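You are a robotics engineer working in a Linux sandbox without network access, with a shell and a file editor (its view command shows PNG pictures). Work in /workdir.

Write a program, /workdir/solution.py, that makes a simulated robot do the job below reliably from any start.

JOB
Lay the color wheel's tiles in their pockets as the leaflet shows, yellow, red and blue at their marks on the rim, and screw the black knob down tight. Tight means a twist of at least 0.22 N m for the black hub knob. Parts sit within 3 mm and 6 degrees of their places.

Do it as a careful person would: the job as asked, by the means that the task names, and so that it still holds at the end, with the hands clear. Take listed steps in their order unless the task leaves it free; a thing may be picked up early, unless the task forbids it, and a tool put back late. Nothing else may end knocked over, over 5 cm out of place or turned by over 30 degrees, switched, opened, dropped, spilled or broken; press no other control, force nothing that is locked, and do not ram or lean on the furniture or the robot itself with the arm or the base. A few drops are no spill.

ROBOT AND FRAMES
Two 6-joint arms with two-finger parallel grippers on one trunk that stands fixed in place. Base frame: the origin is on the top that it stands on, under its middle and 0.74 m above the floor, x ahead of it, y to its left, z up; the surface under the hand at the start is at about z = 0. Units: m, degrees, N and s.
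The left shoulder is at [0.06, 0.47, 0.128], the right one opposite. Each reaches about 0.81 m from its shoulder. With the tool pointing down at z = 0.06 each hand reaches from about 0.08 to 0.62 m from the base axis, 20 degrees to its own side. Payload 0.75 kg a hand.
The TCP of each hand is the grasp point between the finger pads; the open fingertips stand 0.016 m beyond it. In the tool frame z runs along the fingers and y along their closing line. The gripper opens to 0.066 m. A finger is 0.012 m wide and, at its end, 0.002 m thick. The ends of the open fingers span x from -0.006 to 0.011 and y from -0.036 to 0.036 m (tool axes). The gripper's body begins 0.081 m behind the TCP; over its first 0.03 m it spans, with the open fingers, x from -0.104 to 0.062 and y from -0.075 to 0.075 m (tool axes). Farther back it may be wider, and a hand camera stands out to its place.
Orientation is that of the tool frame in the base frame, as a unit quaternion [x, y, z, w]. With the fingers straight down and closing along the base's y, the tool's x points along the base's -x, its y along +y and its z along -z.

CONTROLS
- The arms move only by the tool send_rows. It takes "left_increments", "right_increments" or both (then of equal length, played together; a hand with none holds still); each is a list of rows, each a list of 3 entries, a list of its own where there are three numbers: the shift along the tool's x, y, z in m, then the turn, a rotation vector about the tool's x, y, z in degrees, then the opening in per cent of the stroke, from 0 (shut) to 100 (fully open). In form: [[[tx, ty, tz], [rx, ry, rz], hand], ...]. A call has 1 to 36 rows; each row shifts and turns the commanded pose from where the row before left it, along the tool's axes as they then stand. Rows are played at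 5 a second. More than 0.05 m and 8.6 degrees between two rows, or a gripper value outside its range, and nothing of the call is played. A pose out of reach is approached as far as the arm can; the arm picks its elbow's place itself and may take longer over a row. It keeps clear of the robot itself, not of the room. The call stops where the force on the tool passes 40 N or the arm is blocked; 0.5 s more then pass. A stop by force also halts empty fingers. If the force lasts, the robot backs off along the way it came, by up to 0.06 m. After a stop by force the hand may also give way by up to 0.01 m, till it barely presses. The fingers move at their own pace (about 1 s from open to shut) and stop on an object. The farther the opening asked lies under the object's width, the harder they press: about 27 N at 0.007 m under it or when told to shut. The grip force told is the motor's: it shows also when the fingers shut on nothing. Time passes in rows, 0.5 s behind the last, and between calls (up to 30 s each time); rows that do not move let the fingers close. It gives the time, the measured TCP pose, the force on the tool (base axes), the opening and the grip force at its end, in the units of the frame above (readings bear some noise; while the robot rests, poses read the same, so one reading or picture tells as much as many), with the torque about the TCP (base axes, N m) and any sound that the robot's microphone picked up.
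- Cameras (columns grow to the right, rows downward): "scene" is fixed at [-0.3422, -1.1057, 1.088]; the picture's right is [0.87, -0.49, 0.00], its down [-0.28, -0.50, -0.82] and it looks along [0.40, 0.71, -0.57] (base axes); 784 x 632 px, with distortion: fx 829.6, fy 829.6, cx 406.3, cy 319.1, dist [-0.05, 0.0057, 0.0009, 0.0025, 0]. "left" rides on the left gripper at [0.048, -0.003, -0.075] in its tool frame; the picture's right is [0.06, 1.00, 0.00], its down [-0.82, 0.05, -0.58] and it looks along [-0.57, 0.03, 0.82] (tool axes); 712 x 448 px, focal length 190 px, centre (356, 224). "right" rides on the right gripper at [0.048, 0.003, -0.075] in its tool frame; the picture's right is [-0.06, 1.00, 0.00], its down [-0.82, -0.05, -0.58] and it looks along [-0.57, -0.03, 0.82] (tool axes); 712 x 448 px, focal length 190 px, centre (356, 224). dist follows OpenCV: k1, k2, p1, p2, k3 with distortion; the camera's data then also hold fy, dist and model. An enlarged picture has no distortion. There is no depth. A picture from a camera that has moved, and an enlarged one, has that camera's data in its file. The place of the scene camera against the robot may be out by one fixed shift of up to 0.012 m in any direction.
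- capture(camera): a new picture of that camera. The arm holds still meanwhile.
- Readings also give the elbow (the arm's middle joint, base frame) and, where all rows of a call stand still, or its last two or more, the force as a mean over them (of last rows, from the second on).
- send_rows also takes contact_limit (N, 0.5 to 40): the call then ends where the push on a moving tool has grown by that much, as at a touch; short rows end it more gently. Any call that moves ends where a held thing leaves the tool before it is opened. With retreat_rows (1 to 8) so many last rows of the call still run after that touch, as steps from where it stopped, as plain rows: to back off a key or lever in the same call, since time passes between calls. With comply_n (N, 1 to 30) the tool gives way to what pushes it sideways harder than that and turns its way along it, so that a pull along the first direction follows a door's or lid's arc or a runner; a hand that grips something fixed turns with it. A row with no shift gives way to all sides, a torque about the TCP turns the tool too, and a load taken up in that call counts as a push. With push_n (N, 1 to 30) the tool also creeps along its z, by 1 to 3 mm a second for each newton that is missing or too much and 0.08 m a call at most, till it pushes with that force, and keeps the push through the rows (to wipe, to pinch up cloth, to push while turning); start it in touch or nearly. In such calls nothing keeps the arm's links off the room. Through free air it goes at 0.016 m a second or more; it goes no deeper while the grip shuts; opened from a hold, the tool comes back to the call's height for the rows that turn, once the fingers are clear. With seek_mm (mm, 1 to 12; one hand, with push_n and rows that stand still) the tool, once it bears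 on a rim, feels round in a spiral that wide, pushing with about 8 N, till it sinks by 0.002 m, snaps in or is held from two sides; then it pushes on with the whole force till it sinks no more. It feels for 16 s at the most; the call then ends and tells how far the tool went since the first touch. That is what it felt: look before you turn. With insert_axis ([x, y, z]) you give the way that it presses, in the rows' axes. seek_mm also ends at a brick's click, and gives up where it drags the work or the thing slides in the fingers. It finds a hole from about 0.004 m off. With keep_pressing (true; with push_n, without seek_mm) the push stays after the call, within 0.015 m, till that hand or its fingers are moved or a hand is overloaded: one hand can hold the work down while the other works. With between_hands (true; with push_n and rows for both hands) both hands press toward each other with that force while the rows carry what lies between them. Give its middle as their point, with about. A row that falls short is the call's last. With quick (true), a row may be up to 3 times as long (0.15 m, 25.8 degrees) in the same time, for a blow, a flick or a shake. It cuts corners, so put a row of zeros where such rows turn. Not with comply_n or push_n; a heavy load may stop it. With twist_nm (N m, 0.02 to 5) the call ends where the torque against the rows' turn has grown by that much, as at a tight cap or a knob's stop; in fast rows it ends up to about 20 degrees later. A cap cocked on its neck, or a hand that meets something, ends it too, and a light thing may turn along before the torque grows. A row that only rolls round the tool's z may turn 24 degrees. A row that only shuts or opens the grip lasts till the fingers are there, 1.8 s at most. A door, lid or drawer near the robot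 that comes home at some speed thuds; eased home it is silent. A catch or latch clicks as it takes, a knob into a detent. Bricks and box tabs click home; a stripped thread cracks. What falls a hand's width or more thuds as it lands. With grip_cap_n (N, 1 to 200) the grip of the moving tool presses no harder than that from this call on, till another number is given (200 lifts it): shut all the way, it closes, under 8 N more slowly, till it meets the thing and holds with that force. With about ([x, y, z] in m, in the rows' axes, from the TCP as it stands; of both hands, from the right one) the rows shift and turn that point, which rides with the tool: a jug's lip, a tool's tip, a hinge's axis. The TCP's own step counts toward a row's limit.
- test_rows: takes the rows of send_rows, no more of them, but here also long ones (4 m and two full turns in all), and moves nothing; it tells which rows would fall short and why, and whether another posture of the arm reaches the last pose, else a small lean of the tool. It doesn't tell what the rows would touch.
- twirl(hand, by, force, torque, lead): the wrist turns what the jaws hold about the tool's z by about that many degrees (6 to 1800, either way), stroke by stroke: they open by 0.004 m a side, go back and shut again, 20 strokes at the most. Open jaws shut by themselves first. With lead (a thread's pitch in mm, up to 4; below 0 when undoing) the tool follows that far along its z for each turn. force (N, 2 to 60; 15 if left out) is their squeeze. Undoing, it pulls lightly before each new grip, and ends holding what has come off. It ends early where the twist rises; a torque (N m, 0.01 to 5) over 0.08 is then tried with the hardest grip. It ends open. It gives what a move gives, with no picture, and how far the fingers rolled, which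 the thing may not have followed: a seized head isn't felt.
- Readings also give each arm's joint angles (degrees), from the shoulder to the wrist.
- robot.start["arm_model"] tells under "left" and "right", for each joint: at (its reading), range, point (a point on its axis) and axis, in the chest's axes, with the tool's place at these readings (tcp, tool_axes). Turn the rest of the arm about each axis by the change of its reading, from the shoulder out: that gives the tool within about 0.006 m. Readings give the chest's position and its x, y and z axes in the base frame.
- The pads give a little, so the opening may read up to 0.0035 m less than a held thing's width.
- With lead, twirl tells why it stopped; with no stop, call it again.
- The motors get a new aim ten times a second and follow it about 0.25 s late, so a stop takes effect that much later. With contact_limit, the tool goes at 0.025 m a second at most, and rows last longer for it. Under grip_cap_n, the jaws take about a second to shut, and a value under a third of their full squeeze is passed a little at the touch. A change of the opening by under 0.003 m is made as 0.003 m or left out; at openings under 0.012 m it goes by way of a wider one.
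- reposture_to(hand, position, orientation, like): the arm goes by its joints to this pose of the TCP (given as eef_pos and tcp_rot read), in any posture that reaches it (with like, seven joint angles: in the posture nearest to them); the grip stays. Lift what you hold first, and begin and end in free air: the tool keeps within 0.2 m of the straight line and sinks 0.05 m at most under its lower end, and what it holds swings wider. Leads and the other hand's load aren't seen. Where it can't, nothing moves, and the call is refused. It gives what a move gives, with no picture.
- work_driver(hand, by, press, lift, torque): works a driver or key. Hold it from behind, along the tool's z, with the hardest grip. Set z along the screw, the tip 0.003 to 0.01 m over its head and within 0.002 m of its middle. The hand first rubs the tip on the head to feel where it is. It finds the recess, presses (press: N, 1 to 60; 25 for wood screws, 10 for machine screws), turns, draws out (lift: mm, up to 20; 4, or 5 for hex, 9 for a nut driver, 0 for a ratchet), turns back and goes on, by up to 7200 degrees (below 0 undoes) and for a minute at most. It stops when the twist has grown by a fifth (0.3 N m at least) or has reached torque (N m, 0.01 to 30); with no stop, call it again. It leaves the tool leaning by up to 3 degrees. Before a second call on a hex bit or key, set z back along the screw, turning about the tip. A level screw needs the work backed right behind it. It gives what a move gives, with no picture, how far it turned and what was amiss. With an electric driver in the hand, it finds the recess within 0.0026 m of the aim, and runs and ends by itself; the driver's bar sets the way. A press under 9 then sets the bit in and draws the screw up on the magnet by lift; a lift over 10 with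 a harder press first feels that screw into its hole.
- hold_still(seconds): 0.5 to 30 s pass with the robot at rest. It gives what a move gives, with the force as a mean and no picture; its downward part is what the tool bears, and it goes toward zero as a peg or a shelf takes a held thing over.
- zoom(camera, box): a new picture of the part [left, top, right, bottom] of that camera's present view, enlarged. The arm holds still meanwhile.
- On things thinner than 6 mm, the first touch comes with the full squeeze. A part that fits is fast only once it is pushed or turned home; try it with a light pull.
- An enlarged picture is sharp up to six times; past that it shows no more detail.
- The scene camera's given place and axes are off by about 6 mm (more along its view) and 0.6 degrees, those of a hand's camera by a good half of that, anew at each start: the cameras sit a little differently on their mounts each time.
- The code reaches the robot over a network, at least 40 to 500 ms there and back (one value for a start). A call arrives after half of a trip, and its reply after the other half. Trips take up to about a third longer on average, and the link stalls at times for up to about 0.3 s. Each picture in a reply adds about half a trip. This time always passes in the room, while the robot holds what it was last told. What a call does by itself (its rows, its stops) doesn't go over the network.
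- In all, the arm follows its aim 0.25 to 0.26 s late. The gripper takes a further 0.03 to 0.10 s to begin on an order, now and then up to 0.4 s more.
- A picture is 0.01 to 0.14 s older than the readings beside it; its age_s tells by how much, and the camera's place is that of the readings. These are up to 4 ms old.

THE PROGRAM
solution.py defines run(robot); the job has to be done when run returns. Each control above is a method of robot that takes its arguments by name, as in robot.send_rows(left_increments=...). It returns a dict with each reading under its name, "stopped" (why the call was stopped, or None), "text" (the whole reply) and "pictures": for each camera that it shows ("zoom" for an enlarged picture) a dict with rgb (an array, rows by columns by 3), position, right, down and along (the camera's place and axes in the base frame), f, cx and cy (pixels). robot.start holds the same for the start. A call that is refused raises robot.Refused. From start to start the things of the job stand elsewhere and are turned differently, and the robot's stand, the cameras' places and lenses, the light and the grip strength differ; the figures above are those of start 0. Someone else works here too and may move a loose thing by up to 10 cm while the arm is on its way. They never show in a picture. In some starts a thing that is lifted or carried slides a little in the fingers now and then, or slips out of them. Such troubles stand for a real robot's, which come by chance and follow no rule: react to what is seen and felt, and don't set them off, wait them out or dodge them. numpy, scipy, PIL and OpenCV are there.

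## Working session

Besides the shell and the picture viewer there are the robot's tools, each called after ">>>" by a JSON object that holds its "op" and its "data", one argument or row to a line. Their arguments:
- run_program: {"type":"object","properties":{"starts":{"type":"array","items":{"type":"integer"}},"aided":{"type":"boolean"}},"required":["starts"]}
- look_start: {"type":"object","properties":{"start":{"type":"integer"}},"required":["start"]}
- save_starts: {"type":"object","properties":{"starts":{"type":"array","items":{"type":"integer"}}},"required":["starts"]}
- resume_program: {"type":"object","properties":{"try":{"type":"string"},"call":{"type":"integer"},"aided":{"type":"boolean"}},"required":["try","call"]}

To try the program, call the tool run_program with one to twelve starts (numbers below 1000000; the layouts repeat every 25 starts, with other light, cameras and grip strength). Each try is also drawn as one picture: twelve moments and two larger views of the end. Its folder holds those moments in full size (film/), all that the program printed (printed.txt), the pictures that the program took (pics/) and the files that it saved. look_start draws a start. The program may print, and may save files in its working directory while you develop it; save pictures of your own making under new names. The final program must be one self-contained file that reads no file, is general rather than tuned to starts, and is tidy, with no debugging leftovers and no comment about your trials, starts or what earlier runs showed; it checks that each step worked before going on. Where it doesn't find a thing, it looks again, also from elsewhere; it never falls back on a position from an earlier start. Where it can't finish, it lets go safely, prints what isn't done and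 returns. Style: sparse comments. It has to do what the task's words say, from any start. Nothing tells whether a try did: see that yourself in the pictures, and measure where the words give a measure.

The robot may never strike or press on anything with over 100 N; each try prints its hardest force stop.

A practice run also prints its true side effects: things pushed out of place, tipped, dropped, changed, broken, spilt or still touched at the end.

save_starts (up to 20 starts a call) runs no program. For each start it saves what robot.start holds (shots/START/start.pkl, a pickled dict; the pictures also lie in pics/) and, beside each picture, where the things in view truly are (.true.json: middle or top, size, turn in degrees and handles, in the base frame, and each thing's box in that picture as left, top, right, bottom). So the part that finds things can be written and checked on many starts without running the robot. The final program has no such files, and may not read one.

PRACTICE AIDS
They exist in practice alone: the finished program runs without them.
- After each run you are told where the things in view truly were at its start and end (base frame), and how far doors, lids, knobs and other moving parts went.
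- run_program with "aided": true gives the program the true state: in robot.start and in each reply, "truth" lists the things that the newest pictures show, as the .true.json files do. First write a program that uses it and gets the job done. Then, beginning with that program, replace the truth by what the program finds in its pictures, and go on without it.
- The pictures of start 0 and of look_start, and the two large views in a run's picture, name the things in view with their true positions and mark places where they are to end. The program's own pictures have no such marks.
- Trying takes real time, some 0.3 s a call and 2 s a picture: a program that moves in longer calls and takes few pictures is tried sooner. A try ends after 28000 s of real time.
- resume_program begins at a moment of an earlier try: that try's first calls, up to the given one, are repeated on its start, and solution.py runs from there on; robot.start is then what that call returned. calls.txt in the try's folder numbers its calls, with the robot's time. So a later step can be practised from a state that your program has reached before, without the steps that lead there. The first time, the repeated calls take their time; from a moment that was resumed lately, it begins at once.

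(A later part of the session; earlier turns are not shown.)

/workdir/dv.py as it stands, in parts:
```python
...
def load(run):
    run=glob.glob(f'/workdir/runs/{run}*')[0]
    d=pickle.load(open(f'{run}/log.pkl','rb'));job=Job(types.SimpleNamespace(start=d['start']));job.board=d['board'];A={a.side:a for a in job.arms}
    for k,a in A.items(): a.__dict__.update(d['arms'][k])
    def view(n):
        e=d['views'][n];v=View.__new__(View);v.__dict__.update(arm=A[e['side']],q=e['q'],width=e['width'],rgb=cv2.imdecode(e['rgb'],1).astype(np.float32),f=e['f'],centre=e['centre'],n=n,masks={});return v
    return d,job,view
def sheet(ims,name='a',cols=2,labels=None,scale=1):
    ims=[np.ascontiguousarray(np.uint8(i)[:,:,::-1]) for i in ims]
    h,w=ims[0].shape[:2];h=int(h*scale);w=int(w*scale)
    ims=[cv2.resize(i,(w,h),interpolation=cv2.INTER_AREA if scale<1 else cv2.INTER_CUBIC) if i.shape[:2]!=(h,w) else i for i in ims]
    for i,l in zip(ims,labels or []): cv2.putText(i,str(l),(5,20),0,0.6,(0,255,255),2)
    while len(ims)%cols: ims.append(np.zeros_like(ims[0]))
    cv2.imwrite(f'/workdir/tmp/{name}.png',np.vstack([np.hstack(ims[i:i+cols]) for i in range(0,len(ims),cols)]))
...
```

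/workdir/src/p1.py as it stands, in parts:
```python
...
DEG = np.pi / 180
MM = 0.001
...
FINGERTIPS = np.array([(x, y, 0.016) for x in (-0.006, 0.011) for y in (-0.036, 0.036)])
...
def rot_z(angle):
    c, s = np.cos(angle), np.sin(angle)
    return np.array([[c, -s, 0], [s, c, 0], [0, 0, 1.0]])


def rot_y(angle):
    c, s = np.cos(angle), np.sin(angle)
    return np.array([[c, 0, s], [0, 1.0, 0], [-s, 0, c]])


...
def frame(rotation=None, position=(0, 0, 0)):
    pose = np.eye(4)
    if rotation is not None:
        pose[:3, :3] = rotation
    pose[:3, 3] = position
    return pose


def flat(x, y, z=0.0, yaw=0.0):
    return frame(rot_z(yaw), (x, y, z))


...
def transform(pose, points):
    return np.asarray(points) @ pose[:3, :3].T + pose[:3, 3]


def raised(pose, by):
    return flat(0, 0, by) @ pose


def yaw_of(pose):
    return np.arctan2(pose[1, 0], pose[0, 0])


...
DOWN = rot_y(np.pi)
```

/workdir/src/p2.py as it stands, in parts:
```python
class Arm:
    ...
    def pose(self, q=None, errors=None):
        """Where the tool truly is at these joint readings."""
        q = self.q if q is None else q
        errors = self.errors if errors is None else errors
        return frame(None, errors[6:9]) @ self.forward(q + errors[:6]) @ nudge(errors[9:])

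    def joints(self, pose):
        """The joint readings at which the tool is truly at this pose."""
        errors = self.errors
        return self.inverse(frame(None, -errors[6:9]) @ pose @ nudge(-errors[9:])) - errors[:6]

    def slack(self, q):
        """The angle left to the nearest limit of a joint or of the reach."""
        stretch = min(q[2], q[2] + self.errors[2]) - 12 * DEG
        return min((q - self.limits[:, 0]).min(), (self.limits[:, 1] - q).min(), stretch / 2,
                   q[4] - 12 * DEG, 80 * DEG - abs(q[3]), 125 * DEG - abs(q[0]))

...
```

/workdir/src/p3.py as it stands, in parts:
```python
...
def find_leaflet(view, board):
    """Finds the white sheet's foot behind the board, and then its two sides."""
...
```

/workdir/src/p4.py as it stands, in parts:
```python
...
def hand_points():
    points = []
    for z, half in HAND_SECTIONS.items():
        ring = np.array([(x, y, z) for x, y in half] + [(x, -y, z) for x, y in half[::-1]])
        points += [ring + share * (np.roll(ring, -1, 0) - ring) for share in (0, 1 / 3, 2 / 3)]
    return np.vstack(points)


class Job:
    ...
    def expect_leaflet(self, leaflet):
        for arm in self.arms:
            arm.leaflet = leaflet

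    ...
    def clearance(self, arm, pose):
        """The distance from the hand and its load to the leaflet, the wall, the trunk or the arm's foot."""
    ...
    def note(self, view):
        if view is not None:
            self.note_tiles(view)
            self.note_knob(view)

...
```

>>> {"op": "run_program", "data": {
  "starts": [149,109,101,114,118,102]
}}

```text
start 149: the program ran to its end; ended at 1003 s after 602 calls; force stops 0; side effects: none; picture: runs/018_start149/film.png
truly, at the start (base frame, m): round wheel board middle [0.38, 0.145, 0.023], turned -90.0 degrees; light yellow tile middle [0.219, 0.5, 0.012], turned -100.0 degrees; light orange tile middle [0.238, -0.062, 0.012], turned 142.0 degrees; light red tile middle [0.191, -0.199, 0.012], turned -75.0 degrees; light purple tile middle [0.196, 0.336, 0.012], turned -96.0 degrees; light blue tile middle [0.158, -0.091, 0.012], turned -81.0 degrees; light green tile middle [0.266, 0.369, 0.012], turned -73.0 degrees; bright yellow tile middle [0.413, 0.347, 0.012], turned -89.0 degrees; bright orange tile middle [0.496, -0.062, 0.012], turned -90.0 degrees; bright red tile middle [0.358, 0.35, 0.012], turned -88.0 degrees; bright purple tile middle [0.362, -0.057, 0.012], turned -101.0 degrees; bright blue tile middle [0.496, 0.352, 0.012], turned -90.0 degrees; bright green tile middle [0.438, -0.051, 0.012], turned 98.0 degrees; dark yellow tile middle [0.456, -0.155, 0.012], turned -170.0 degrees; dark orange tile middle [0.334, 0.476, 0.012], turned -85.0 degrees; dark red tile middle [0.62, 0.379, 0.012], turned 155.0 degrees
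truly, at the end (base frame, m): round wheel board middle [0.373, 0.151, 0.023], turned -92.0 degrees; light yellow tile middle [0.405, 0.149, 0.032], turned -92.0 degrees; light orange tile middle [0.389, 0.123, 0.032], turned -152.0 degrees; light red tile middle [0.356, 0.124, 0.032], turned 147.0 degrees; light purple tile middle [0.341, 0.153, 0.032], turned 87.0 degrees; light blue tile middle [0.359, 0.18, 0.032], turned 27.0 degrees; light green tile middle [0.391, 0.179, 0.032], turned -32.0 degrees; bright yellow tile middle [0.439, 0.148, 0.032], turned -92.0 degrees; bright orange tile middle [0.404, 0.093, 0.032], turned -152.0 degrees; bright red tile middle [0.338, 0.096, 0.032], turned 147.0 degrees; bright purple tile middle [0.308, 0.154, 0.032], turned 88.0 degrees; bright blue tile middle [0.343, 0.209, 0.032], turned 27.0 degrees; bright green tile middle [0.409, 0.206, 0.032], turned -32.0 degrees; dark yellow tile middle [0.472, 0.146, 0.032], turned -92.0 degrees; dark orange tile middle [0.419, 0.064, 0.032], turned -152.0 degrees; dark red tile middle [0.321, 0.068, 0.032], turned 148.0 degrees
0.0284
 tighten 0.52 -69.1 -66.6 0.0284
 knob 229 0.86 56 [-0.0 -0.1 28.8 -0.8  0.3 -0.0]
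Done.



.......................................................................................................................................................................................................................................................................................................................................................................................................................................................................................................................................................................................................................................................................................................................................................................................................................................................................................................................................................................................................................................................................................................................................................................................................................................................................................................................................................................................................................................................................................................................................................................................................................................................................................................................................................................................................................................................................................................................................................................................................................................................................................................................................................................................................................................................................................................................................................................................................................................................................................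.........

start 109: the program ran to its end; ended at 1108 s after 640 calls; force stops 0; side effects: none; picture: runs/018_start109/film.png
truly, at the start (base frame, m): round wheel board middle [0.37, 0.255, 0.023], turned -89.0 degrees; light yellow tile middle [0.163, 0.604, 0.012], turned 135.0 degrees; light orange tile middle [0.248, 0.05, 0.012], turned 44.0 degrees; light red tile middle [0.131, -0.109, 0.012], turned 139.0 degrees; light purple tile middle [0.119, 0.319, 0.012], turned -153.0 degrees; light blue tile middle [0.181, -0.036, 0.012], turned -109.0 degrees; light green tile middle [0.244, 0.439, 0.012], turned 92.0 degrees; bright yellow tile middle [0.436, 0.461, 0.012], turned -91.0 degrees; bright orange tile middle [0.504, 0.049, 0.012], turned -82.0 degrees; bright red tile middle [0.345, 0.444, 0.012], turned 158.0 degrees; bright purple tile middle [0.342, 0.038, 0.012], turned -90.0 degrees; bright blue tile middle [0.51, 0.452, 0.012], turned -87.0 degrees; bright green tile middle [0.423, 0.044, 0.012], turned -4.0 degrees; dark yellow tile middle [0.426, -0.071, 0.012], turned 104.0 degrees; dark orange tile middle [0.319, 0.584, 0.012], turned -86.0 degrees; dark red tile middle [0.644, 0.531, 0.012], turned -143.0 degrees
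truly, at the end (base frame, m): round wheel board middle [0.366, 0.259, 0.023], turned -91.0 degrees; light yellow tile middle [0.398, 0.257, 0.032], turned -92.0 degrees; light orange tile middle [0.38, 0.23, 0.032], turned -151.0 degrees; light red tile middle [0.349, 0.231, 0.032], turned 149.0 degrees; light purple tile middle [0.333, 0.259, 0.032], turned 89.0 degrees; light blue tile middle [0.35, 0.287, 0.032], turned 28.0 degrees; light green tile middle [0.383, 0.286, 0.032], turned -32.0 degrees; bright yellow tile middle [0.431, 0.257, 0.032], turned -92.0 degrees; bright orange tile middle [0.397, 0.201, 0.032], turned -151.0 degrees; bright red tile middle [0.332, 0.202, 0.032], turned 149.0 degrees; bright purple tile middle [0.299, 0.261, 0.032], turned 88.0 degrees; bright blue tile middle [0.333, 0.317, 0.032], turned 29.0 degrees; bright green tile middle [0.4, 0.315, 0.032], turned -31.0 degrees; dark yellow tile middle [0.464, 0.257, 0.032], turned -92.0 degrees; dark orange tile middle [0.413, 0.172, 0.032], turned -151.0 degrees; dark red tile middle [0.315, 0.174, 0.032], turned 149.0 degrees
0.0269
 tighten 0.53 -49.4 -46.4 0.0269
 knob 244 0.76 54 [ 0.4  0.1 27.1 -0.3  0.3 -0.0]
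Done.



.......................................................................................................................................................................................................................................................................................................................................................................................................................................................................................................................................................................................................................................................................................................................................................................................................................................................................................................................................................................................................................................................................................................................................................................................................................................................................................................................................................................................................................................................................................................................................................................................................................................................................................................................................................................................................................................................................................................................................................................................................................................................................................................................................................................................................................................................................................................................................................................................................................................................................................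.........

start 101: the program ran to its end; ended at 891 s after 547 calls; force stops 0; side effects: none; picture: runs/018_start101/film.png
truly, at the start (base frame, m): round wheel board middle [0.319, 0.159, 0.023], turned -90.0 degrees; light yellow tile middle [0.141, 0.359, 0.012], turned 154.0 degrees; light orange tile middle [0.241, -0.02, 0.012], turned -155.0 degrees; light red tile middle [0.075, -0.14, 0.012], turned 4.0 degrees; light purple tile middle [0.115, 0.212, 0.012], turned -82.0 degrees; light blue tile middle [0.138, -0.077, 0.012], turned 7.0 degrees; light green tile middle [0.188, 0.447, 0.012], turned -126.0 degrees; bright yellow tile middle [0.365, 0.358, 0.012], turned -95.0 degrees; bright orange tile middle [0.446, -0.062, 0.012], turned -90.0 degrees; bright red tile middle [0.272, 0.361, 0.012], turned -100.0 degrees; bright purple tile middle [0.328, -0.042, 0.012], turned -97.0 degrees; bright blue tile middle [0.433, 0.36, 0.012], turned -87.0 degrees; bright green tile middle [0.385, -0.043, 0.012], turned -91.0 degrees; dark yellow tile middle [0.375, -0.175, 0.012], turned -90.0 degrees; dark orange tile middle [0.287, 0.482, 0.012], turned -85.0 degrees; dark red tile middle [0.555, 0.431, 0.012], turned 44.0 degrees
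truly, at the end (base frame, m): round wheel board middle [0.316, 0.163, 0.023], turned -93.0 degrees; light yellow tile middle [0.347, 0.162, 0.032], turned -93.0 degrees; light orange tile middle [0.33, 0.135, 0.032], turned -153.0 degrees; light red tile middle [0.298, 0.136, 0.032], turned 148.0 degrees; light purple tile middle [0.283, 0.166, 0.032], turned 87.0 degrees; light blue tile middle [0.301, 0.193, 0.032], turned 27.0 degrees; light green tile middle [0.333, 0.191, 0.032], turned -33.0 degrees; bright yellow tile middle [0.381, 0.161, 0.032], turned -93.0 degrees; bright orange tile middle [0.345, 0.105, 0.032], turned -153.0 degrees; bright red tile middle [0.279, 0.108, 0.032], turned 147.0 degrees; bright purple tile middle [0.249, 0.166, 0.032], turned 88.0 degrees; bright blue tile middle [0.285, 0.222, 0.032], turned 28.0 degrees; bright green tile middle [0.351, 0.219, 0.032], turned -33.0 degrees; dark yellow tile middle [0.414, 0.158, 0.032], turned -93.0 degrees; dark orange tile middle [0.361, 0.076, 0.032], turned -153.0 degrees; dark red tile middle [0.263, 0.081, 0.032], turned 147.0 degrees
5 0.0285
 tighten 0.47 -4.1 -2.0 0.0285
 knob 205 0.89 56 [ 0.2 -0.1 28.0  0.1  0.1  0.0]
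Done.



.......................................................................................................................................................................................................................................................................................................................................................................................................................................................................................................................................................................................................................................................................................................................................................................................................................................................................................................................................................................................................................................................................................................................................................................................................................................................................................................................................................................................................................................................................................................................................................................................................................................................................................................................................................................................................................................................................................................................................................................................................................................................................................................................................................................................................................................................................................................................................................................................................................................................................................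.........

start 114: the program ran to its end; ended at 575 s after 362 calls; force stops 0; side effects: none; picture: runs/018_start114/film.png
truly, at the start (base frame, m): round wheel board middle [0.371, 0.338, 0.023], turned -90.0 degrees; light yellow tile middle [0.158, 0.617, 0.012], turned -140.0 degrees; light orange tile middle [0.148, 0.195, 0.012], turned -90.0 degrees; light red tile middle [0.182, -0.01, 0.012], turned -130.0 degrees; light purple tile middle [0.193, 0.419, 0.012], turned -100.0 degrees; light blue tile middle [0.225, 0.121, 0.012], turned -95.0 degrees; light green tile middle [0.24, 0.544, 0.012], turned -117.0 degrees; bright yellow tile middle [0.419, 0.542, 0.012], turned 76.0 degrees; bright orange tile middle [0.503, 0.126, 0.012], turned 72.0 degrees; bright red tile middle [0.331, 0.553, 0.012], turned -94.0 degrees; bright purple tile middle [0.327, 0.114, 0.012], turned 103.0 degrees; bright blue tile middle [0.489, 0.539, 0.012], turned -86.0 degrees; bright green tile middle [0.42, 0.137, 0.012], turned -95.0 degrees; dark yellow tile middle [0.466, -0.02, 0.012], turned -79.0 degrees; dark orange tile middle [0.331, 0.72, 0.012], turned 102.0 degrees; dark red tile middle [0.587, 0.612, 0.012], turned -120.0 degrees
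truly, at the end (base frame, m): round wheel board middle [0.371, 0.338, 0.023], turned -90.0 degrees; light yellow tile middle [0.403, 0.338, 0.032], turned -91.0 degrees; light orange tile middle [0.387, 0.31, 0.032], turned -150.0 degrees; light red tile middle [0.355, 0.31, 0.032], turned 150.0 degrees; light purple tile middle [0.339, 0.338, 0.032], turned 90.0 degrees; light blue tile middle [0.355, 0.366, 0.032], turned 29.0 degrees; light green tile middle [0.387, 0.366, 0.032], turned -30.0 degrees; bright yellow tile middle [0.436, 0.338, 0.032], turned -90.0 degrees; bright orange tile middle [0.404, 0.281, 0.032], turned -150.0 degrees; bright red tile middle [0.338, 0.281, 0.032], turned 150.0 degrees; bright purple tile middle [0.305, 0.338, 0.032], turned 90.0 degrees; bright blue tile middle [0.338, 0.395, 0.032], turned 30.0 degrees; bright green tile middle [0.404, 0.395, 0.032], turned -30.0 degrees; dark yellow tile middle [0.47, 0.337, 0.032], turned -90.0 degrees; dark orange tile middle [0.42, 0.253, 0.032], turned -150.0 degrees; dark red tile middle [0.321, 0.252, 0.032], turned 150.0 degrees
t every tile is laid.
Not done: the dark purple tile is not laid; the knob is not screwed down.



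................................................................................................................................................................................................................................................................................................................................................................................................................................................................................................................................................................................................................................................................................................................................................................................................................................................................................................................................................................................................................................................................................................................................................................................................................................................................................................................................................................................................................................................................................................................................................................................................................................................................................................................................................................................................................................................................................................................................................................................................................................................................................................................................................................................................................................................................................................................................................................................................................................................................................................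

start 118: the program ran to its end; ended at 928 s after 557 calls; force stops 0; side effects: none; picture: runs/018_start118/film.png
truly, at the start (base frame, m): round wheel board middle [0.33, 0.195, 0.023], turned -90.0 degrees; light yellow tile middle [0.117, 0.579, 0.012], turned -59.0 degrees; light orange tile middle [0.062, 0.077, 0.012], turned 22.0 degrees; light red tile middle [0.156, -0.143, 0.012], turned -130.0 degrees; light purple tile middle [0.206, 0.4, 0.012], turned -100.0 degrees; light blue tile middle [0.11, -0.051, 0.012], turned -122.0 degrees; light green tile middle [0.224, 0.481, 0.012], turned -61.0 degrees; bright yellow tile middle [0.384, 0.411, 0.012], turned -85.0 degrees; bright orange tile middle [0.455, -0.027, 0.012], turned -97.0 degrees; bright red tile middle [0.288, 0.378, 0.012], turned -163.0 degrees; bright purple tile middle [0.266, -0.005, 0.012], turned -75.0 degrees; bright blue tile middle [0.455, 0.398, 0.012], turned -108.0 degrees; bright green tile middle [0.367, -0.01, 0.012], turned -89.0 degrees; dark yellow tile middle [0.38, -0.129, 0.012], turned -78.0 degrees; dark orange tile middle [0.301, 0.493, 0.012], turned -86.0 degrees; dark red tile middle [0.483, 0.56, 0.012], turned -126.0 degrees
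truly, at the end (base frame, m): round wheel board middle [0.327, 0.197, 0.023], turned -91.0 degrees; light yellow tile middle [0.359, 0.196, 0.032], turned -91.0 degrees; light orange tile middle [0.343, 0.168, 0.032], turned -151.0 degrees; light red tile middle [0.31, 0.169, 0.032], turned 150.0 degrees; light purple tile middle [0.295, 0.197, 0.032], turned 89.0 degrees; light blue tile middle [0.312, 0.225, 0.032], turned 30.0 degrees; light green tile middle [0.345, 0.225, 0.032], turned -31.0 degrees; bright yellow tile middle [0.393, 0.196, 0.032], turned -91.0 degrees; bright orange tile middle [0.36, 0.139, 0.032], turned -151.0 degrees; bright red tile middle [0.294, 0.141, 0.032], turned 149.0 degrees; bright purple tile middle [0.261, 0.199, 0.032], turned 89.0 degrees; bright blue tile middle [0.295, 0.255, 0.032], turned 29.0 degrees; bright green tile middle [0.361, 0.254, 0.032], turned -31.0 degrees; dark yellow tile middle [0.426, 0.195, 0.032], turned -91.0 degrees; dark orange tile middle [0.375, 0.11, 0.032], turned -151.0 degrees; dark red tile middle [0.277, 0.113, 0.032], turned 149.0 degrees
0.0272
 tighten 0.59 -63.0 -60.6 0.0272
 knob 208 0.82 55 [ 0.1 -0.1 28.6 -0.0  0.7 -0.0]
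Done.



.......................................................................................................................................................................................................................................................................................................................................................................................................................................................................................................................................................................................................................................................................................................................................................................................................................................................................................................................................................................................................................................................................................................................................................................................................................................................................................................................................................................................................................................................................................................................................................................................................................................................................................................................................................................................................................................................................................................................................................................................................................................................................................................................................................................................................................................................................................................................................................................................................................................................................................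.........

start 102: the program ran to its end; ended at 1236 s after 578 calls; force stops 0; side effects: none; picture: runs/018_start102/film.png
truly, at the start (base frame, m): round wheel board middle [0.38, 0.145, 0.023], turned -90.0 degrees; light yellow tile middle [0.256, 0.497, 0.012], turned -2.0 degrees; light orange tile middle [0.279, -0.047, 0.012], turned -106.0 degrees; light red tile middle [0.175, -0.321, 0.012], turned 139.0 degrees; light purple tile middle [0.164, 0.305, 0.012], turned -119.0 degrees; light blue tile middle [0.244, -0.168, 0.012], turned -63.0 degrees; light green tile middle [0.227, 0.337, 0.012], turned -95.0 degrees; bright yellow tile middle [0.441, 0.341, 0.012], turned -87.0 degrees; bright orange tile middle [0.49, -0.073, 0.012], turned 55.0 degrees; bright red tile middle [0.348, 0.345, 0.012], turned -90.0 degrees; bright purple tile middle [0.347, -0.052, 0.012], turned 99.0 degrees; bright blue tile middle [0.512, 0.36, 0.012], turned -109.0 degrees; bright green tile middle [0.419, -0.062, 0.012], turned -90.0 degrees; dark yellow tile middle [0.445, -0.222, 0.012], turned -97.0 degrees; dark orange tile middle [0.345, 0.47, 0.012], turned -90.0 degrees; dark red tile middle [0.637, 0.462, 0.012], turned 74.0 degrees
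truly, at the end (base frame, m): round wheel board middle [0.374, 0.149, 0.023], turned -93.0 degrees; light yellow tile middle [0.406, 0.147, 0.032], turned -93.0 degrees; light orange tile middle [0.388, 0.121, 0.032], turned -153.0 degrees; light red tile middle [0.357, 0.122, 0.032], turned 148.0 degrees; light purple tile middle [0.342, 0.151, 0.032], turned 87.0 degrees; light blue tile middle [0.359, 0.179, 0.032], turned 26.0 degrees; light green tile middle [0.392, 0.176, 0.032], turned -33.0 degrees; bright yellow tile middle [0.44, 0.146, 0.032], turned -93.0 degrees; bright orange tile middle [0.404, 0.09, 0.032], turned -153.0 degrees; bright red tile middle [0.338, 0.095, 0.032], turned 147.0 degrees; bright purple tile middle [0.308, 0.153, 0.032], turned 87.0 degrees; bright blue tile middle [0.344, 0.208, 0.032], turned 27.0 degrees; bright green tile middle [0.41, 0.204, 0.032], turned -33.0 degrees; dark yellow tile middle [0.472, 0.144, 0.032], turned -93.0 degrees; dark orange tile middle [0.419, 0.062, 0.032], turned -153.0 degrees; dark red tile middle [0.321, 0.066, 0.032], turned 147.0 degrees
0.0288
 tighten 0.49 -62.6 -60.6 0.0288
 knob 211 0.87 54 [-0.2 -0.2 29.7 -0.7 -0.1 -0.0]
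Done.



.......................................................................................................................................................................................................................................................................................................................................................................................................................................................................................................................................................................................................................................................................................................................................................................................................................................................................................................................................................................................................................................................................................................................................................................................................................................................................................................................................................................................................................................................................................................................................................................................................................................................................................................................................................................................................................................................................................................................................................................................................................................................................................................................................................................................................................................................................................................................................................................................................................................................................................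.........
```

```bash
cd /workdir; python st.py 018_; grep -n -B1 -A6 "dark purple" runs/018_start114/printed.txt | cut -c1-200 | head -70
```

```text
== 018_start101
   180 tight route -10.1 [177, 26]
   184 tight route -4.8 [28, 178]
== 018_start102
== 018_start109
   180 Trying again: the bright orange tile did not go down.
== 018_start114
   65 Going on without it: no arm can take the dark purple tile to its place.
   205 Going on without it: no arm can take the dark purple tile to its place.
   223 Going on without it: no arm can take the dark purple tile to its place.
   241 Stopped: not every tile is laid.
   242 Not done: the dark purple tile is not laid; the knob is not screwed down.
== 018_start118
   187 !! 551.0 stopped in row 34 (left hand) the arm was blocked (arm near the robot's body); the commanded pose is now the measured one [-1.5, -3.4, 0.5] 0.0658
   188 Trying again: the left arm did not get there (stopped in row 34 (left hand): the arm was blocked (arm near the robot's body); the commanded pose is now the measured one).
== 018_start149
S 107 looks 4.9 max 24; descents 1.29; first ok 0.80; pushes 1.50
seat 107 share [0.78 0.79 0.86 1.  ] overhang [0.4 0.7 1.1 2.3]
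inspect 146 share [0.   0.76 0.97 1.  ] overhang [0.5  0.6  0.81 1.2 ]
down overhang [0.5 1.2 1.6] h [-0.5   0.    0.7   1.54  3.  ] share [0.75 0.86 0.97]
64- seat dark green tile 53 0.98 90 [-0.0 -0.2  0.4  0.0 -0.1  0.1] 0.2
65:Going on without it: no arm can take the dark purple tile to its place.
66-dark orange tile left 0.0 turn 0 tilt 0 [321.0 718.2   0.0] None t 227.5
67- pick 54 1.00 92 [-0.4  0.9  0.3  0.0  0.1 -0.2] [-0.5 -1.0  0.8 -0.0  0.3 -0.3]
68- pick 55 1.00 71 [ 0.3 -0.1 -0.0 -0.0  0.0 -0.1] [-0.2 -0.9  0.5  0.0  0.1 -0.5]
69- width 0.0108 21.5 [ 0.6  0.4  0.8  0.3 -0.3  0.2]
70- set S 0 0 56 1.00 71 [-0.6  0.0 -0.5  0.2  1.0  0.1] | 0.90 196 [-0.2  0.2 -0.0 -0.0] | [-5.2 -5.2  3.5 -1.9  5.3  0.0] 7.1 h 37.9
71- set S 0 0 57 0.99 71 [-0.3  0.0  0.3  0.1  0.2  0.1] | 0.87 196 [ 0.0 -0.0 -0.1  0.1] | [-0.1 -0.2  3.0 -0.0  0.4 -0.1] 0.3 h 8.5
--
204- seat light orange tile 147 1.00 54 [-0.5  0.3  0.1 -0.0 -0.0  0.1] 0.5
205:Going on without it: no arm can take the dark purple tile to its place.
206- seat dark blue tile 148 1.00 25 [ 0.4  0.2  0.0  0.0  0.0 -0.0] 0.5
207- seat dark red tile 148 0.99 75 [ 0.4  0.4 -0.2 -0.0  0.0  0.1] 0.5
208- seat dark yellow tile 148 1.00 89 [ 0.2  0.2  0.1 -0.0  0.0 -0.1] 0.3
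209- seat dark green tile 148 0.97 33 [-0.3 -0.3  0.0 -0.0 -0.0  0.1] 0.5
210- seat dark orange tile 148 0.99 79 [-0.5  0.1  0.1  0.0  0.0  0.1] 0.5
211- seat bright blue tile 148 1.00 49 [0.1 0.5 0.2 0.0 0.0 0.1] 0.4
--
222- seat light orange tile 148 1.00 55 [-0.6  0.3  0.2 -0.0 -0.0 -0.0] 0.6
223:Going on without it: no arm can take the dark purple tile to its place.
224- seat dark blue tile 149 1.00 25 [ 0.4  0.2  0.0 -0.0  0.0  0.1] 0.4
225- seat dark red tile 149 0.97 76 [ 0.5  0.4 -0.2 -0.0  0.0  0.0] 0.6
226- seat dark yellow tile 149 1.00 89 [ 0.2  0.2  0.1 -0.0  0.0 -0.1] 0.3
227- seat dark green tile 149 1.00 33 [-0.4 -0.4  0.1 -0.0 -0.0  0.2] 0.7
228- seat dark orange tile 149 1.00 78 [-0.4  0.1  0.1 -0.0 -0.0  0.1] 0.4
229- seat bright blue tile 149 0.98 49 [ 0.1  0.5  0.2  0.0  0.0 -0.1] 0.4
--
241-Stopped: not every tile is laid.
242:Not done: the dark purple tile is not laid; the knob is not screwed down.
243-
244-
245-
246-....................................................................................................................................................................................................
```

View /workdir/runs/018_start114/film.png

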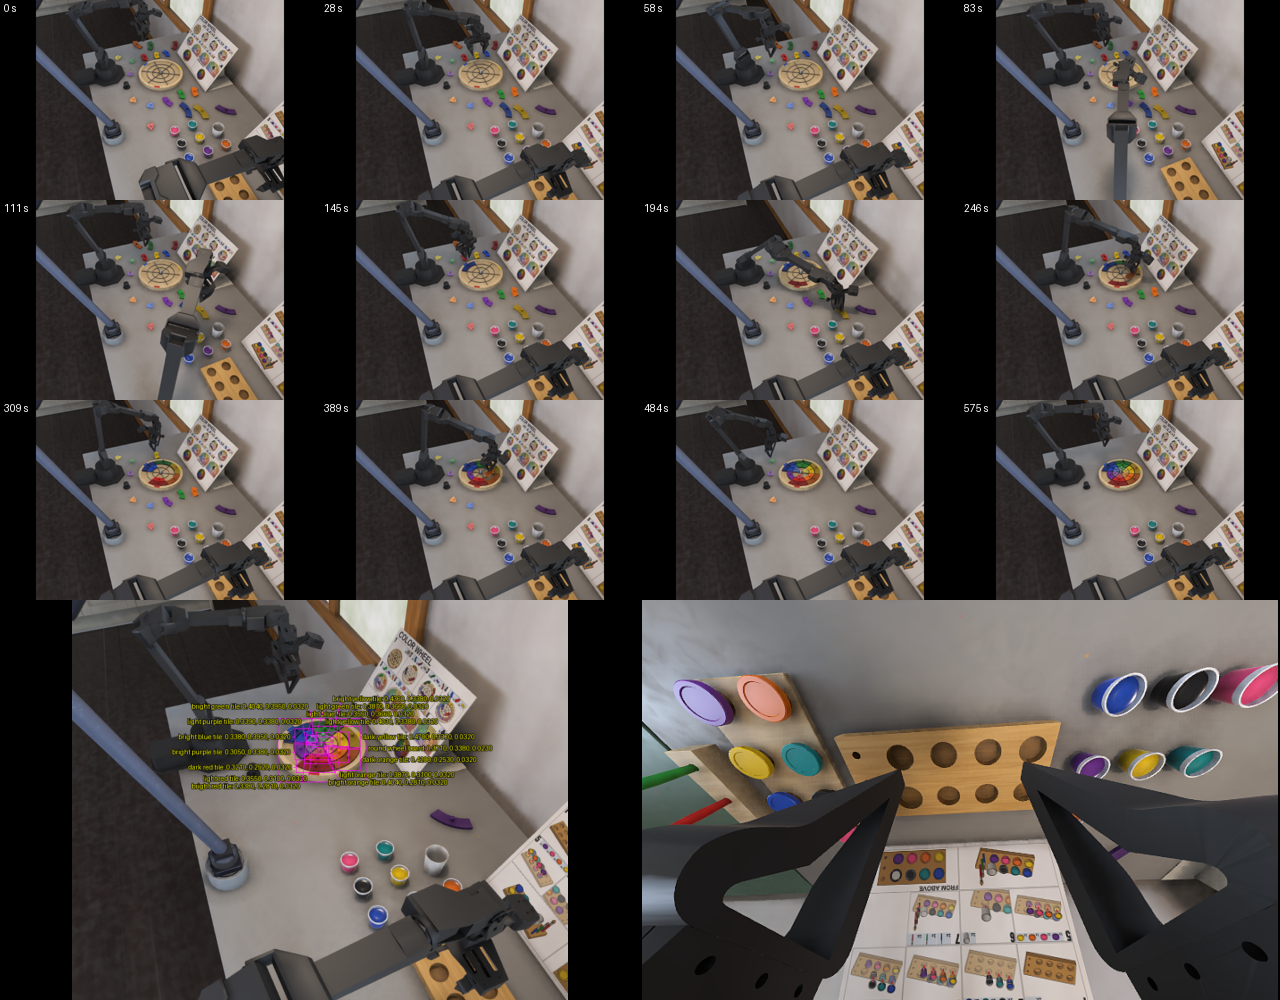

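```bash
cd /workdir && grep -h "^dark purple\|^leaflet\|^shift" runs/018_*/printed.txt | cut -c1-120; cat > tmp/z.py <<'E'
import sys; sys.path.insert(0,'/workdir')
from dv import *
d,job,view=load('018_start114');L,R=job.arms
job.expect_leaflet(find_leaflet(view(7),job.board))
for n in range(7,23): job.note(view(n))
t=job.tiles[4];print(t.pose[:3,3]/MM,yaw_of(t.pose)/DEG)
for arm in job.arms:
  for tilt in (24,30,36,42,48,54):
    best=[]
    for sg in (1,-1):
      for turn in range(-180,180,15):
        x,z=t.grip_point
        g=(frame(rot_z(turn * DEG) @ DOWN @ rot_y(sg*tilt * DEG), (0, 0, z - 0.01 + abs(tilt) * 1e-4)) @ flat(-x, 0, -0.01))
        p=t.pose@g
        best.append((min(arm.slack(arm.joints(q)) for q in (p,raised(p,.103-p[2,3])))/DEG,sg,turn,job.clearance(arm,p)/MM,transform(p,hand_points())[:,2].min()/MM,transform(p,FINGERTIPS)[:,2].min()/MM))
    for sg in (1,-1): print(arm.side,tilt,np.array(max(b for b in best if b[1]==sg)))
E
python tmp/z.py; sed -n 150,181p runs/018_start109/printed.txt | cut -c1-200; sed -n 183,195p runs/018_start118/printed.txt | cut -c1-160
```

```text
leaflet [508.0 165.7] -1.0 0.168 0.258 30 [19.0 25.0]
shift x -20 0.06 y 6 0.14
dark purple tile right 3.5 turn -135 tilt 0 [ 544.3 -176.3    0.0] [188.0  24.0] t 216.6
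dark purple tile left 0.0 turn 0 tilt 0 [190.1  22.7  -0.7] None t 262.3
leaflet [576.3 147.3] 0.5 0.210 0.218 29 [23.0 25.0]
shift x -6 0.22 y 4 0.23
dark purple tile right 2.0 turn 0 tilt 0 [ 568.6 -301.0    0.0] [172.0  40.0] t 278.7
dark purple tile left 0.0 turn 0 tilt 0 [172.9  39.1   0.3] None t 342.1
leaflet [553.9 267.3] 1.0 0.174 0.252 30 [20.0 25.0]
shift x 0 0.07 y 4 0.23
dark purple tile right 4.8 turn -75 tilt 12 [560.4 -94.0   0.0] [172.0  64.0] t 244.4
dark purple tile left 0.0 turn 0 tilt 0 [172.3  63.8  -0.4] None t 298.9
leaflet [559.8 332.8] -1.0 0.192 0.234 30 [19.0 25.0]
shift x 4 0.22 y 8 0.22
leaflet [516.9 193.4] 0.5 0.280 0.146 30 [25.0 24.0]
shift x -6 0.08 y 4 0.25
dark purple tile right 4.7 turn 30 tilt 24 [543.9 -55.0   0.0] [180.0 -32.0] t 218.2
dark purple tile left 0.0 turn 0 tilt 0 [179.5 -33.4   1.2] None t 264.1
leaflet [557.4 138.6] -4.0 0.182 0.244 31 [20.0 25.0]
shift x 2 0.24 y 4 0.19
dark purple tile right 5.2 turn -60 tilt 24 [ 636.0 -186.8    0.0] [244.0  40.0] t 224.3
dark purple tile left 0.0 turn 0 tilt 0 [242.4  39.4  -0.0] None t 269.9
foot 0.23
leaflet [560.0 332.9] -1.0 0.192 0.234 29 [19.0 25.0]
knob? 8 [141.7 312.9   0.1] 1.00 32
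knob? 10 [140.2 313.7  -1.1] 1.00 48
knob? 16 [139.0 313.6  -0.4] 0.98 63
knob? 17 [139.1 313.4  -0.2] 1.00 64
knob? 20 [ 272.4 -180.8    0.2] 0.62 52
knob? 21 [142.5 311.2  -0.3] 0.98 63
[590.1 -62.2   0.0] -135.19438901018904
left 24 [ -6.2   1.0 165.0   9.8  22.9  10.8]
left 24 [ -6.2  -1.0 165.0  94.4  25.4  11.2]
left 30 [ -6.2   1.0 165.0   3.0  21.7  10.8]
left 30 [ -6.2  -1.0 165.0 106.2  24.7  11.3]
left 36 [ -6.2   1.0 165.0  -7.8  20.4  11.0]
left 36 [ -6.2  -1.0 165.0 118.5  23.9  11.5]
left 42 [ -6.2   1.0 165.0 -21.6  17.7  11.2]
left 42 [ -6.2  -1.0 165.0 125.9  23.1  11.9]
left 48 [ -2.8   1.0 -90.0  39.9   3.7  11.6]
left 48 [ -6.2  -1.0 165.0 130.9  22.3  12.3]
left 54 [  5.0   1.0 -75.0  55.8 -10.2  12.1]
left 54 [ 6.3 -1.0 90.0 40.4 21.5 12.9]
right 24 [ -6.0   1.0 165.0   9.8  22.9  10.8]
right 24 [ -6.0  -1.0 165.0  94.4  25.4  11.2]
right 30 [  7.2   1.0   0.0 116.3  21.7  10.8]
right 30 [   6.8   -1.0 -180.0  108.5   24.7   11.3]
right 36 [ 12.2   1.0  15.0 106.6  20.4  11.0]
right 36 [  13.8   -1.0 -180.0  118.5   23.9   11.5]
right 42 [ 17.0   1.0  15.0 111.5  17.7  11.2]
right 42 [  16.1   -1.0 -165.0  109.3   23.1   11.9]
right 48 [ 17.6   1.0 -30.0 117.7   3.7  11.6]
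right 48 [ 18.5  -1.0 150.0 116.2  22.3  12.3]
right 54 [ 17.9   1.0  30.0 100.8 -10.2  12.1]
right 54 [  17.4   -1.0 -150.0   99.9   21.5   12.9]
 width 0.0106 29.0 [ 0.3 -0.3  0.3  0.2 -0.0 -0.0]
 set S 0 0 119 0.95 58 [-0.4 -0.1 -0.3  0.1  1.7 -0.5] | 0.80 393 [-0.1 -0.3  0.7 -0.1] | [-7.0 -3.1  3.3 -1.7  5.7 -0.6] 7.4 h 38.1
 set S 0 0 120 0.98 58 [ 0.3  0.2 -0.3 -0.1 -1.5  0.2] | 0.70 354 [0.1 0.1 0.8 0.0] | [-0.0 -0.3  3.0 -0.2 -1.7  0.1] 0.3 h 8.6
  wide 0.84 0.83 [-1.1 -0.3  1.1  0.8 -1.2  0.3]
 set S 0 1 121 0.84 58 [-1.0 -0.3  1.0  0.8 -1.2  0.4] | 0.71 318 [-0.2 -0.2  0.7 -0.1] | [-1.5 -0.5  1.6  0.6 -1.1  0.4] 1.8 h 0.3
 set S 0 0 122 0.97 58 [-0.1  0.3  0.0 -0.5 -1.0 -0.5] | 0.72 352 [0.1 0.1 0.9 0.1] | [-1.5 -0.2  3.0 -0.5  0.7 -0.7] 1.7 h 10.4
 set S 1 0 123 0.98 58 [ 0.1  0.4 -0.1 -0.5 -1.1 -0.2] | 0.70 359 [0.0 0.1 0.9 0.1] | [ 0.8  0.3  3.0  0.2 -0.2 -0.2] 0.9 h 9.4
 set S 1 1 124 0.93 58 [-1.2 -0.4  1.2  0.2 -1.4  0.0] | 0.70 312 [-0.2  0.0  0.6 -0.1] | [-1.6 -0.6  1.6  0.6 -0.1  0.5] 2.0 h 0.2
 set S 0 0 125 0.95 58 [-0.3  0.3  0.2  0.2 -0.9 -0.2] | 0.69 359 [ 0.1  0.2  0.9 -0.0] | [-0.6 -1.2  3.0  0.7  0.2 -0.0] 1.3 h 8.6
 set S 1 0 126 0.97 58 [-0.3  0.2  0.1 -0.1 -0.8 -0.6] | 0.70 353 [-0.1 -0.2  0.8  0.1] | [-0.5 -0.6  3.0 -0.4  0.3 -0.6] 1.0 h 8.5
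  wide 0.84 0.88 [-1.4 -0.4  1.3  0.8 -0.9  0.0]
 set S 1 1 127 0.84 58 [-1.4 -0.4  1.1  1.1 -0.4  0.1] | 0.70 323 [ 0.1 -0.3  0.7  0.0] | [-1.7 -0.5  1.6  0.5  0.9  0.2] 1.9 h 0.5
 set S 0 0 128 0.98 58 [-0.4  0.4  0.1 -0.1 -0.6  0.2] | 0.71 352 [0.1 0.2 0.8 0.0] | [0.7 1.5 3.0 0.0 0.1 0.8] 1.3 h 9.5
 set S 1 0 129 0.95 58 [-0.6  0.3  0.3 -0.1 -0.5  0.1] | 0.70 359 [-0.0  0.1  0.7 -0.1] | [ 0.7 -1.6  3.0 -0.1  0.3 -0.2] 1.3 h 9.6
 set S 2 0 130 0.95 58 [-0.3  0.4  0.1 -0.1 -0.7  0.2] | 0.68 364 [ 0.0 -0.1  0.9  0.1] | [ 1.4 -0.5  3.0  0.1 -0.2 -0.0] 1.5 h 9.5
 set S 3 0 131 0.95 58 [-0.2  0.4  0.0 -0.2 -0.9  0.1] | 0.69 359 [-0.1  0.1  0.7 -0.0] | [-0.5 -2.0  3.0 -0.4 -0.0 -0.3] 2.1 h 8.4
 set S 4 0 132 0.93 58 [-0.2  0.3  0.0 -0.2 -0.8  0.0] | 0.71 356 [ 0.0 -0.0  0.9  0.1] | [ 0.3  0.8  3.0  0.1 -0.2  0.0] 0.6 h 9.4
  wide 0.62 0.57 [-1.9 -0.1  1.2  1.7  0.7  1.1]
 set S 4 1 133 0.62 58 [-0.7  0.3  0.4  1.6 -0.1  1.3] | 0.71 340 [-0.0 -0.2  0.7  0.0] | [0.3 2.4 4.4 2.1 0.7 1.3] 2.5 h 4.0
 set S 0 0 134 0.98 58 [-0.6  0.4  0.2  0.8 -0.0  1.1] | 0.70 353 [ 0.1 -0.1  1.0 -0.1] | [-0.7 -0.4  3.0  1.3  0.7  1.2] 1.4 h 9.9
 set S 1 0 135 0.93 58 [-0.8  0.4  0.3  0.5  0.1  0.8] | 0.70 355 [ 0.1 -0.1  0.7  0.0] | [-0.9 -1.1  3.0 -0.3  0.4 -0.3] 1.5 h 9.2
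 set S 2 0 136 0.91 58 [-0.7  0.4  0.2  0.3 -0.0  0.6] | 0.69 353 [-0.2 -0.0  0.7  0.0] | [ 1.0  1.0  3.0  0.1 -0.4 -0.6] 1.6 h 8.7
 set S 3 0 137 0.98 58 [-0.6  0.4  0.2  0.5 -0.1  0.8] | 0.70 345 [-0.1  0.2  0.8 -0.0] | [-0.5 -0.2  3.0 -0.1 -0.2  0.3] 0.7 h 8.2
  wide 0.83 0.81 [-1.6 -0.1  1.3  1.2  0.0  1.0]
 set S 3 1 138 0.83 58 [-1.5 -0.2  1.2  1.1  0.0  1.0] | 0.71 316 [ 0.0 -0.1  0.7 -0.0] | [-1.7 -0.5  1.4  0.6  0.2  0.6] 2.1 h 0.4
 set S 0 0 139 0.93 58 [-0.8  0.4  0.5  0.2 -0.2  0.6] | 0.71 351 [-0.0  0.0  0.9  0.0] | [-0.5 -0.4  3.0 -0.0  0.2 -0.6] 0.8 h 8.6
  wide 0.69 0.75 [-2.4  0.1  1.7  0.6  0.7  1.3]
 set S 0 1 140 0.69 58 [-2.2  0.1  1.6  0.2  0.4  1.0] | 0.69 333 [ 0.1 -0.2  0.7  0.1] | [-1.4 -0.6  5.0  0.1  0.6 -0.5] 1.4 h 3.8
 set S 0 0 141 0.95 58 [-0.6  0.4  0.3  0.1 -0.3  1.0] | 0.70 351 [-0.0  0.3  0.7 -0.1] | [0.2 1.6 3.0 0.3 0.1 0.6] 1.5 h 7.6
 set S 1 0 142 0.93 58 [-0.9  0.3  0.5  0.2  0.0  1.1] | 0.68 356 [-0.2 -0.0  0.8 -0.0] | [ 0.2 -1.2  3.0 -0.2  0.2  0.0] 0.9 h 8.6
Trying again: the bright orange tile did not go down.
 set S 0 0 144 0.98 58 [ 0.7  0.3 -0.3  0.5 -1.6  1.7]   | [-4.3  7.6  3.6  4.7  1.1  1.6] 0.0 h 56.6
 set S 0 0 147 0.93 40 [-0.4 -0.1  0.2  0.1  0.3 -0.5] | 0.82 571 [-0.1 -0.0  0.6  0.1] | [ 0.1 -0.2  3.1  0.0  0.4 -0.8] 0.4 h 9.7
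 set S 0 1 148 0.86 43 [-2.0  1.1 -0.6 -0.3 -0.1 -0.7] | 0.84 503 [ 0.1 -0.0  0.6 -0.0] | [-0.9  0.7 -0.0 -0.4 -0.2 -0.7] 1.2 h 0.8
 seat light red tile 149 1.00 50 [ 0.4 -0.5  0.1  0.0 -0.0 -0.5] 0.4
light yellow tile left 2.6 turn 15 tilt 24 [127.1 579.6   0.0] None t 541.5
!! 551.0 stopped in row 34 (left hand) the arm was blocked (arm near the robot's body); the commanded pose is now the measured one [-1.5, -3.4, 0.5] 0.0658
Trying again: the left arm did not get there (stopped in row 34 (left hand): the arm was blocked (arm near the robot's body); the commanded pose is now the meas
 search 151
light yellow tile left 2.9 turn 45 tilt 24 [128.9 579.0   0.0] None t 556.5
 pick 152 0.93 55 [-0.1  0.5  0.8  0.0 -0.0  0.1] [-1.7 -0.5 -0.0  0.0 -0.2  0.3]
 pick 153 0.90 40 [ 0.2 -0.3 -0.0 -0.0 -0.0 -0.1] [-1.5  0.3  0.4  0.4 -0.0 -0.2]
 width 0.0105 24.9 [ 0.4 -0.3  0.0 -0.2  0.0  0.0]
 set S 0 0 154 1.00 33 [-0.6  0.4  0.4 -0.1 -0.0  0.4] | 0.85 981 [ 0.1  0.2  0.4 -0.0] | [-12.5   4.0   4.1   2.3   4.2   0.4] 13.1 h 37.5
 set S 0 0 155 1.00 33 [-0.1 -0.1 -0.1 -0.1 -0.0 -0.2] | 0.95 977 [ 0.2 -0.0  0.5 -0.0] | [-9.1  6.2  4.1  2.5  4.2 -0.3] 10.5 h 36.8
```

```bash
cd /workdir && cat > tmp/z.py <<'E'
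import sys; sys.path.insert(0,'/workdir')
from dv import *
ims=[]
for s in range(25):
    st=pickle.load(open(f'shots/{s}/start.pkl','rb'));p=st['pictures']['scene']
    x,y=np.meshgrid(np.arange(.75,0,-.002),np.arange(.2,-.5,-.002),indexing='ij')
    P=np.dstack([x,y,0*x+.005])-p['position'];A=np.array([p['right'],p['down'],p['along']]);L=P@A.T
    uv=cv2.projectPoints(L.reshape(-1,3),np.zeros(3),np.zeros(3),np.array([[p['f'],0,p['cx']],[0,p.get('fy',p['f']),p['cy']],[0,0,1]]),np.array(p.get('dist',[0]*5),float))[0].reshape(x.shape+(2,))
    im=cv2.remap(p['rgb'],np.float32(uv),None,cv2.INTER_LINEAR)
    for gx in np.arange(.1,.75,.1):
        for gy in np.arange(-.4,.2,.1): cv2.circle(im,(int((.2-gy)/.002),int((.75-gx)/.002)),2 if abs(gy)>.01 else 3,(255,255,0) if abs(gx-.5)>.01 else (255,0,0),-1)
    ims.append(im)
sheet(ims,cols=5,labels=list(range(25)),scale=1)
E
python tmp/z.py
```

```text
(no output)
```

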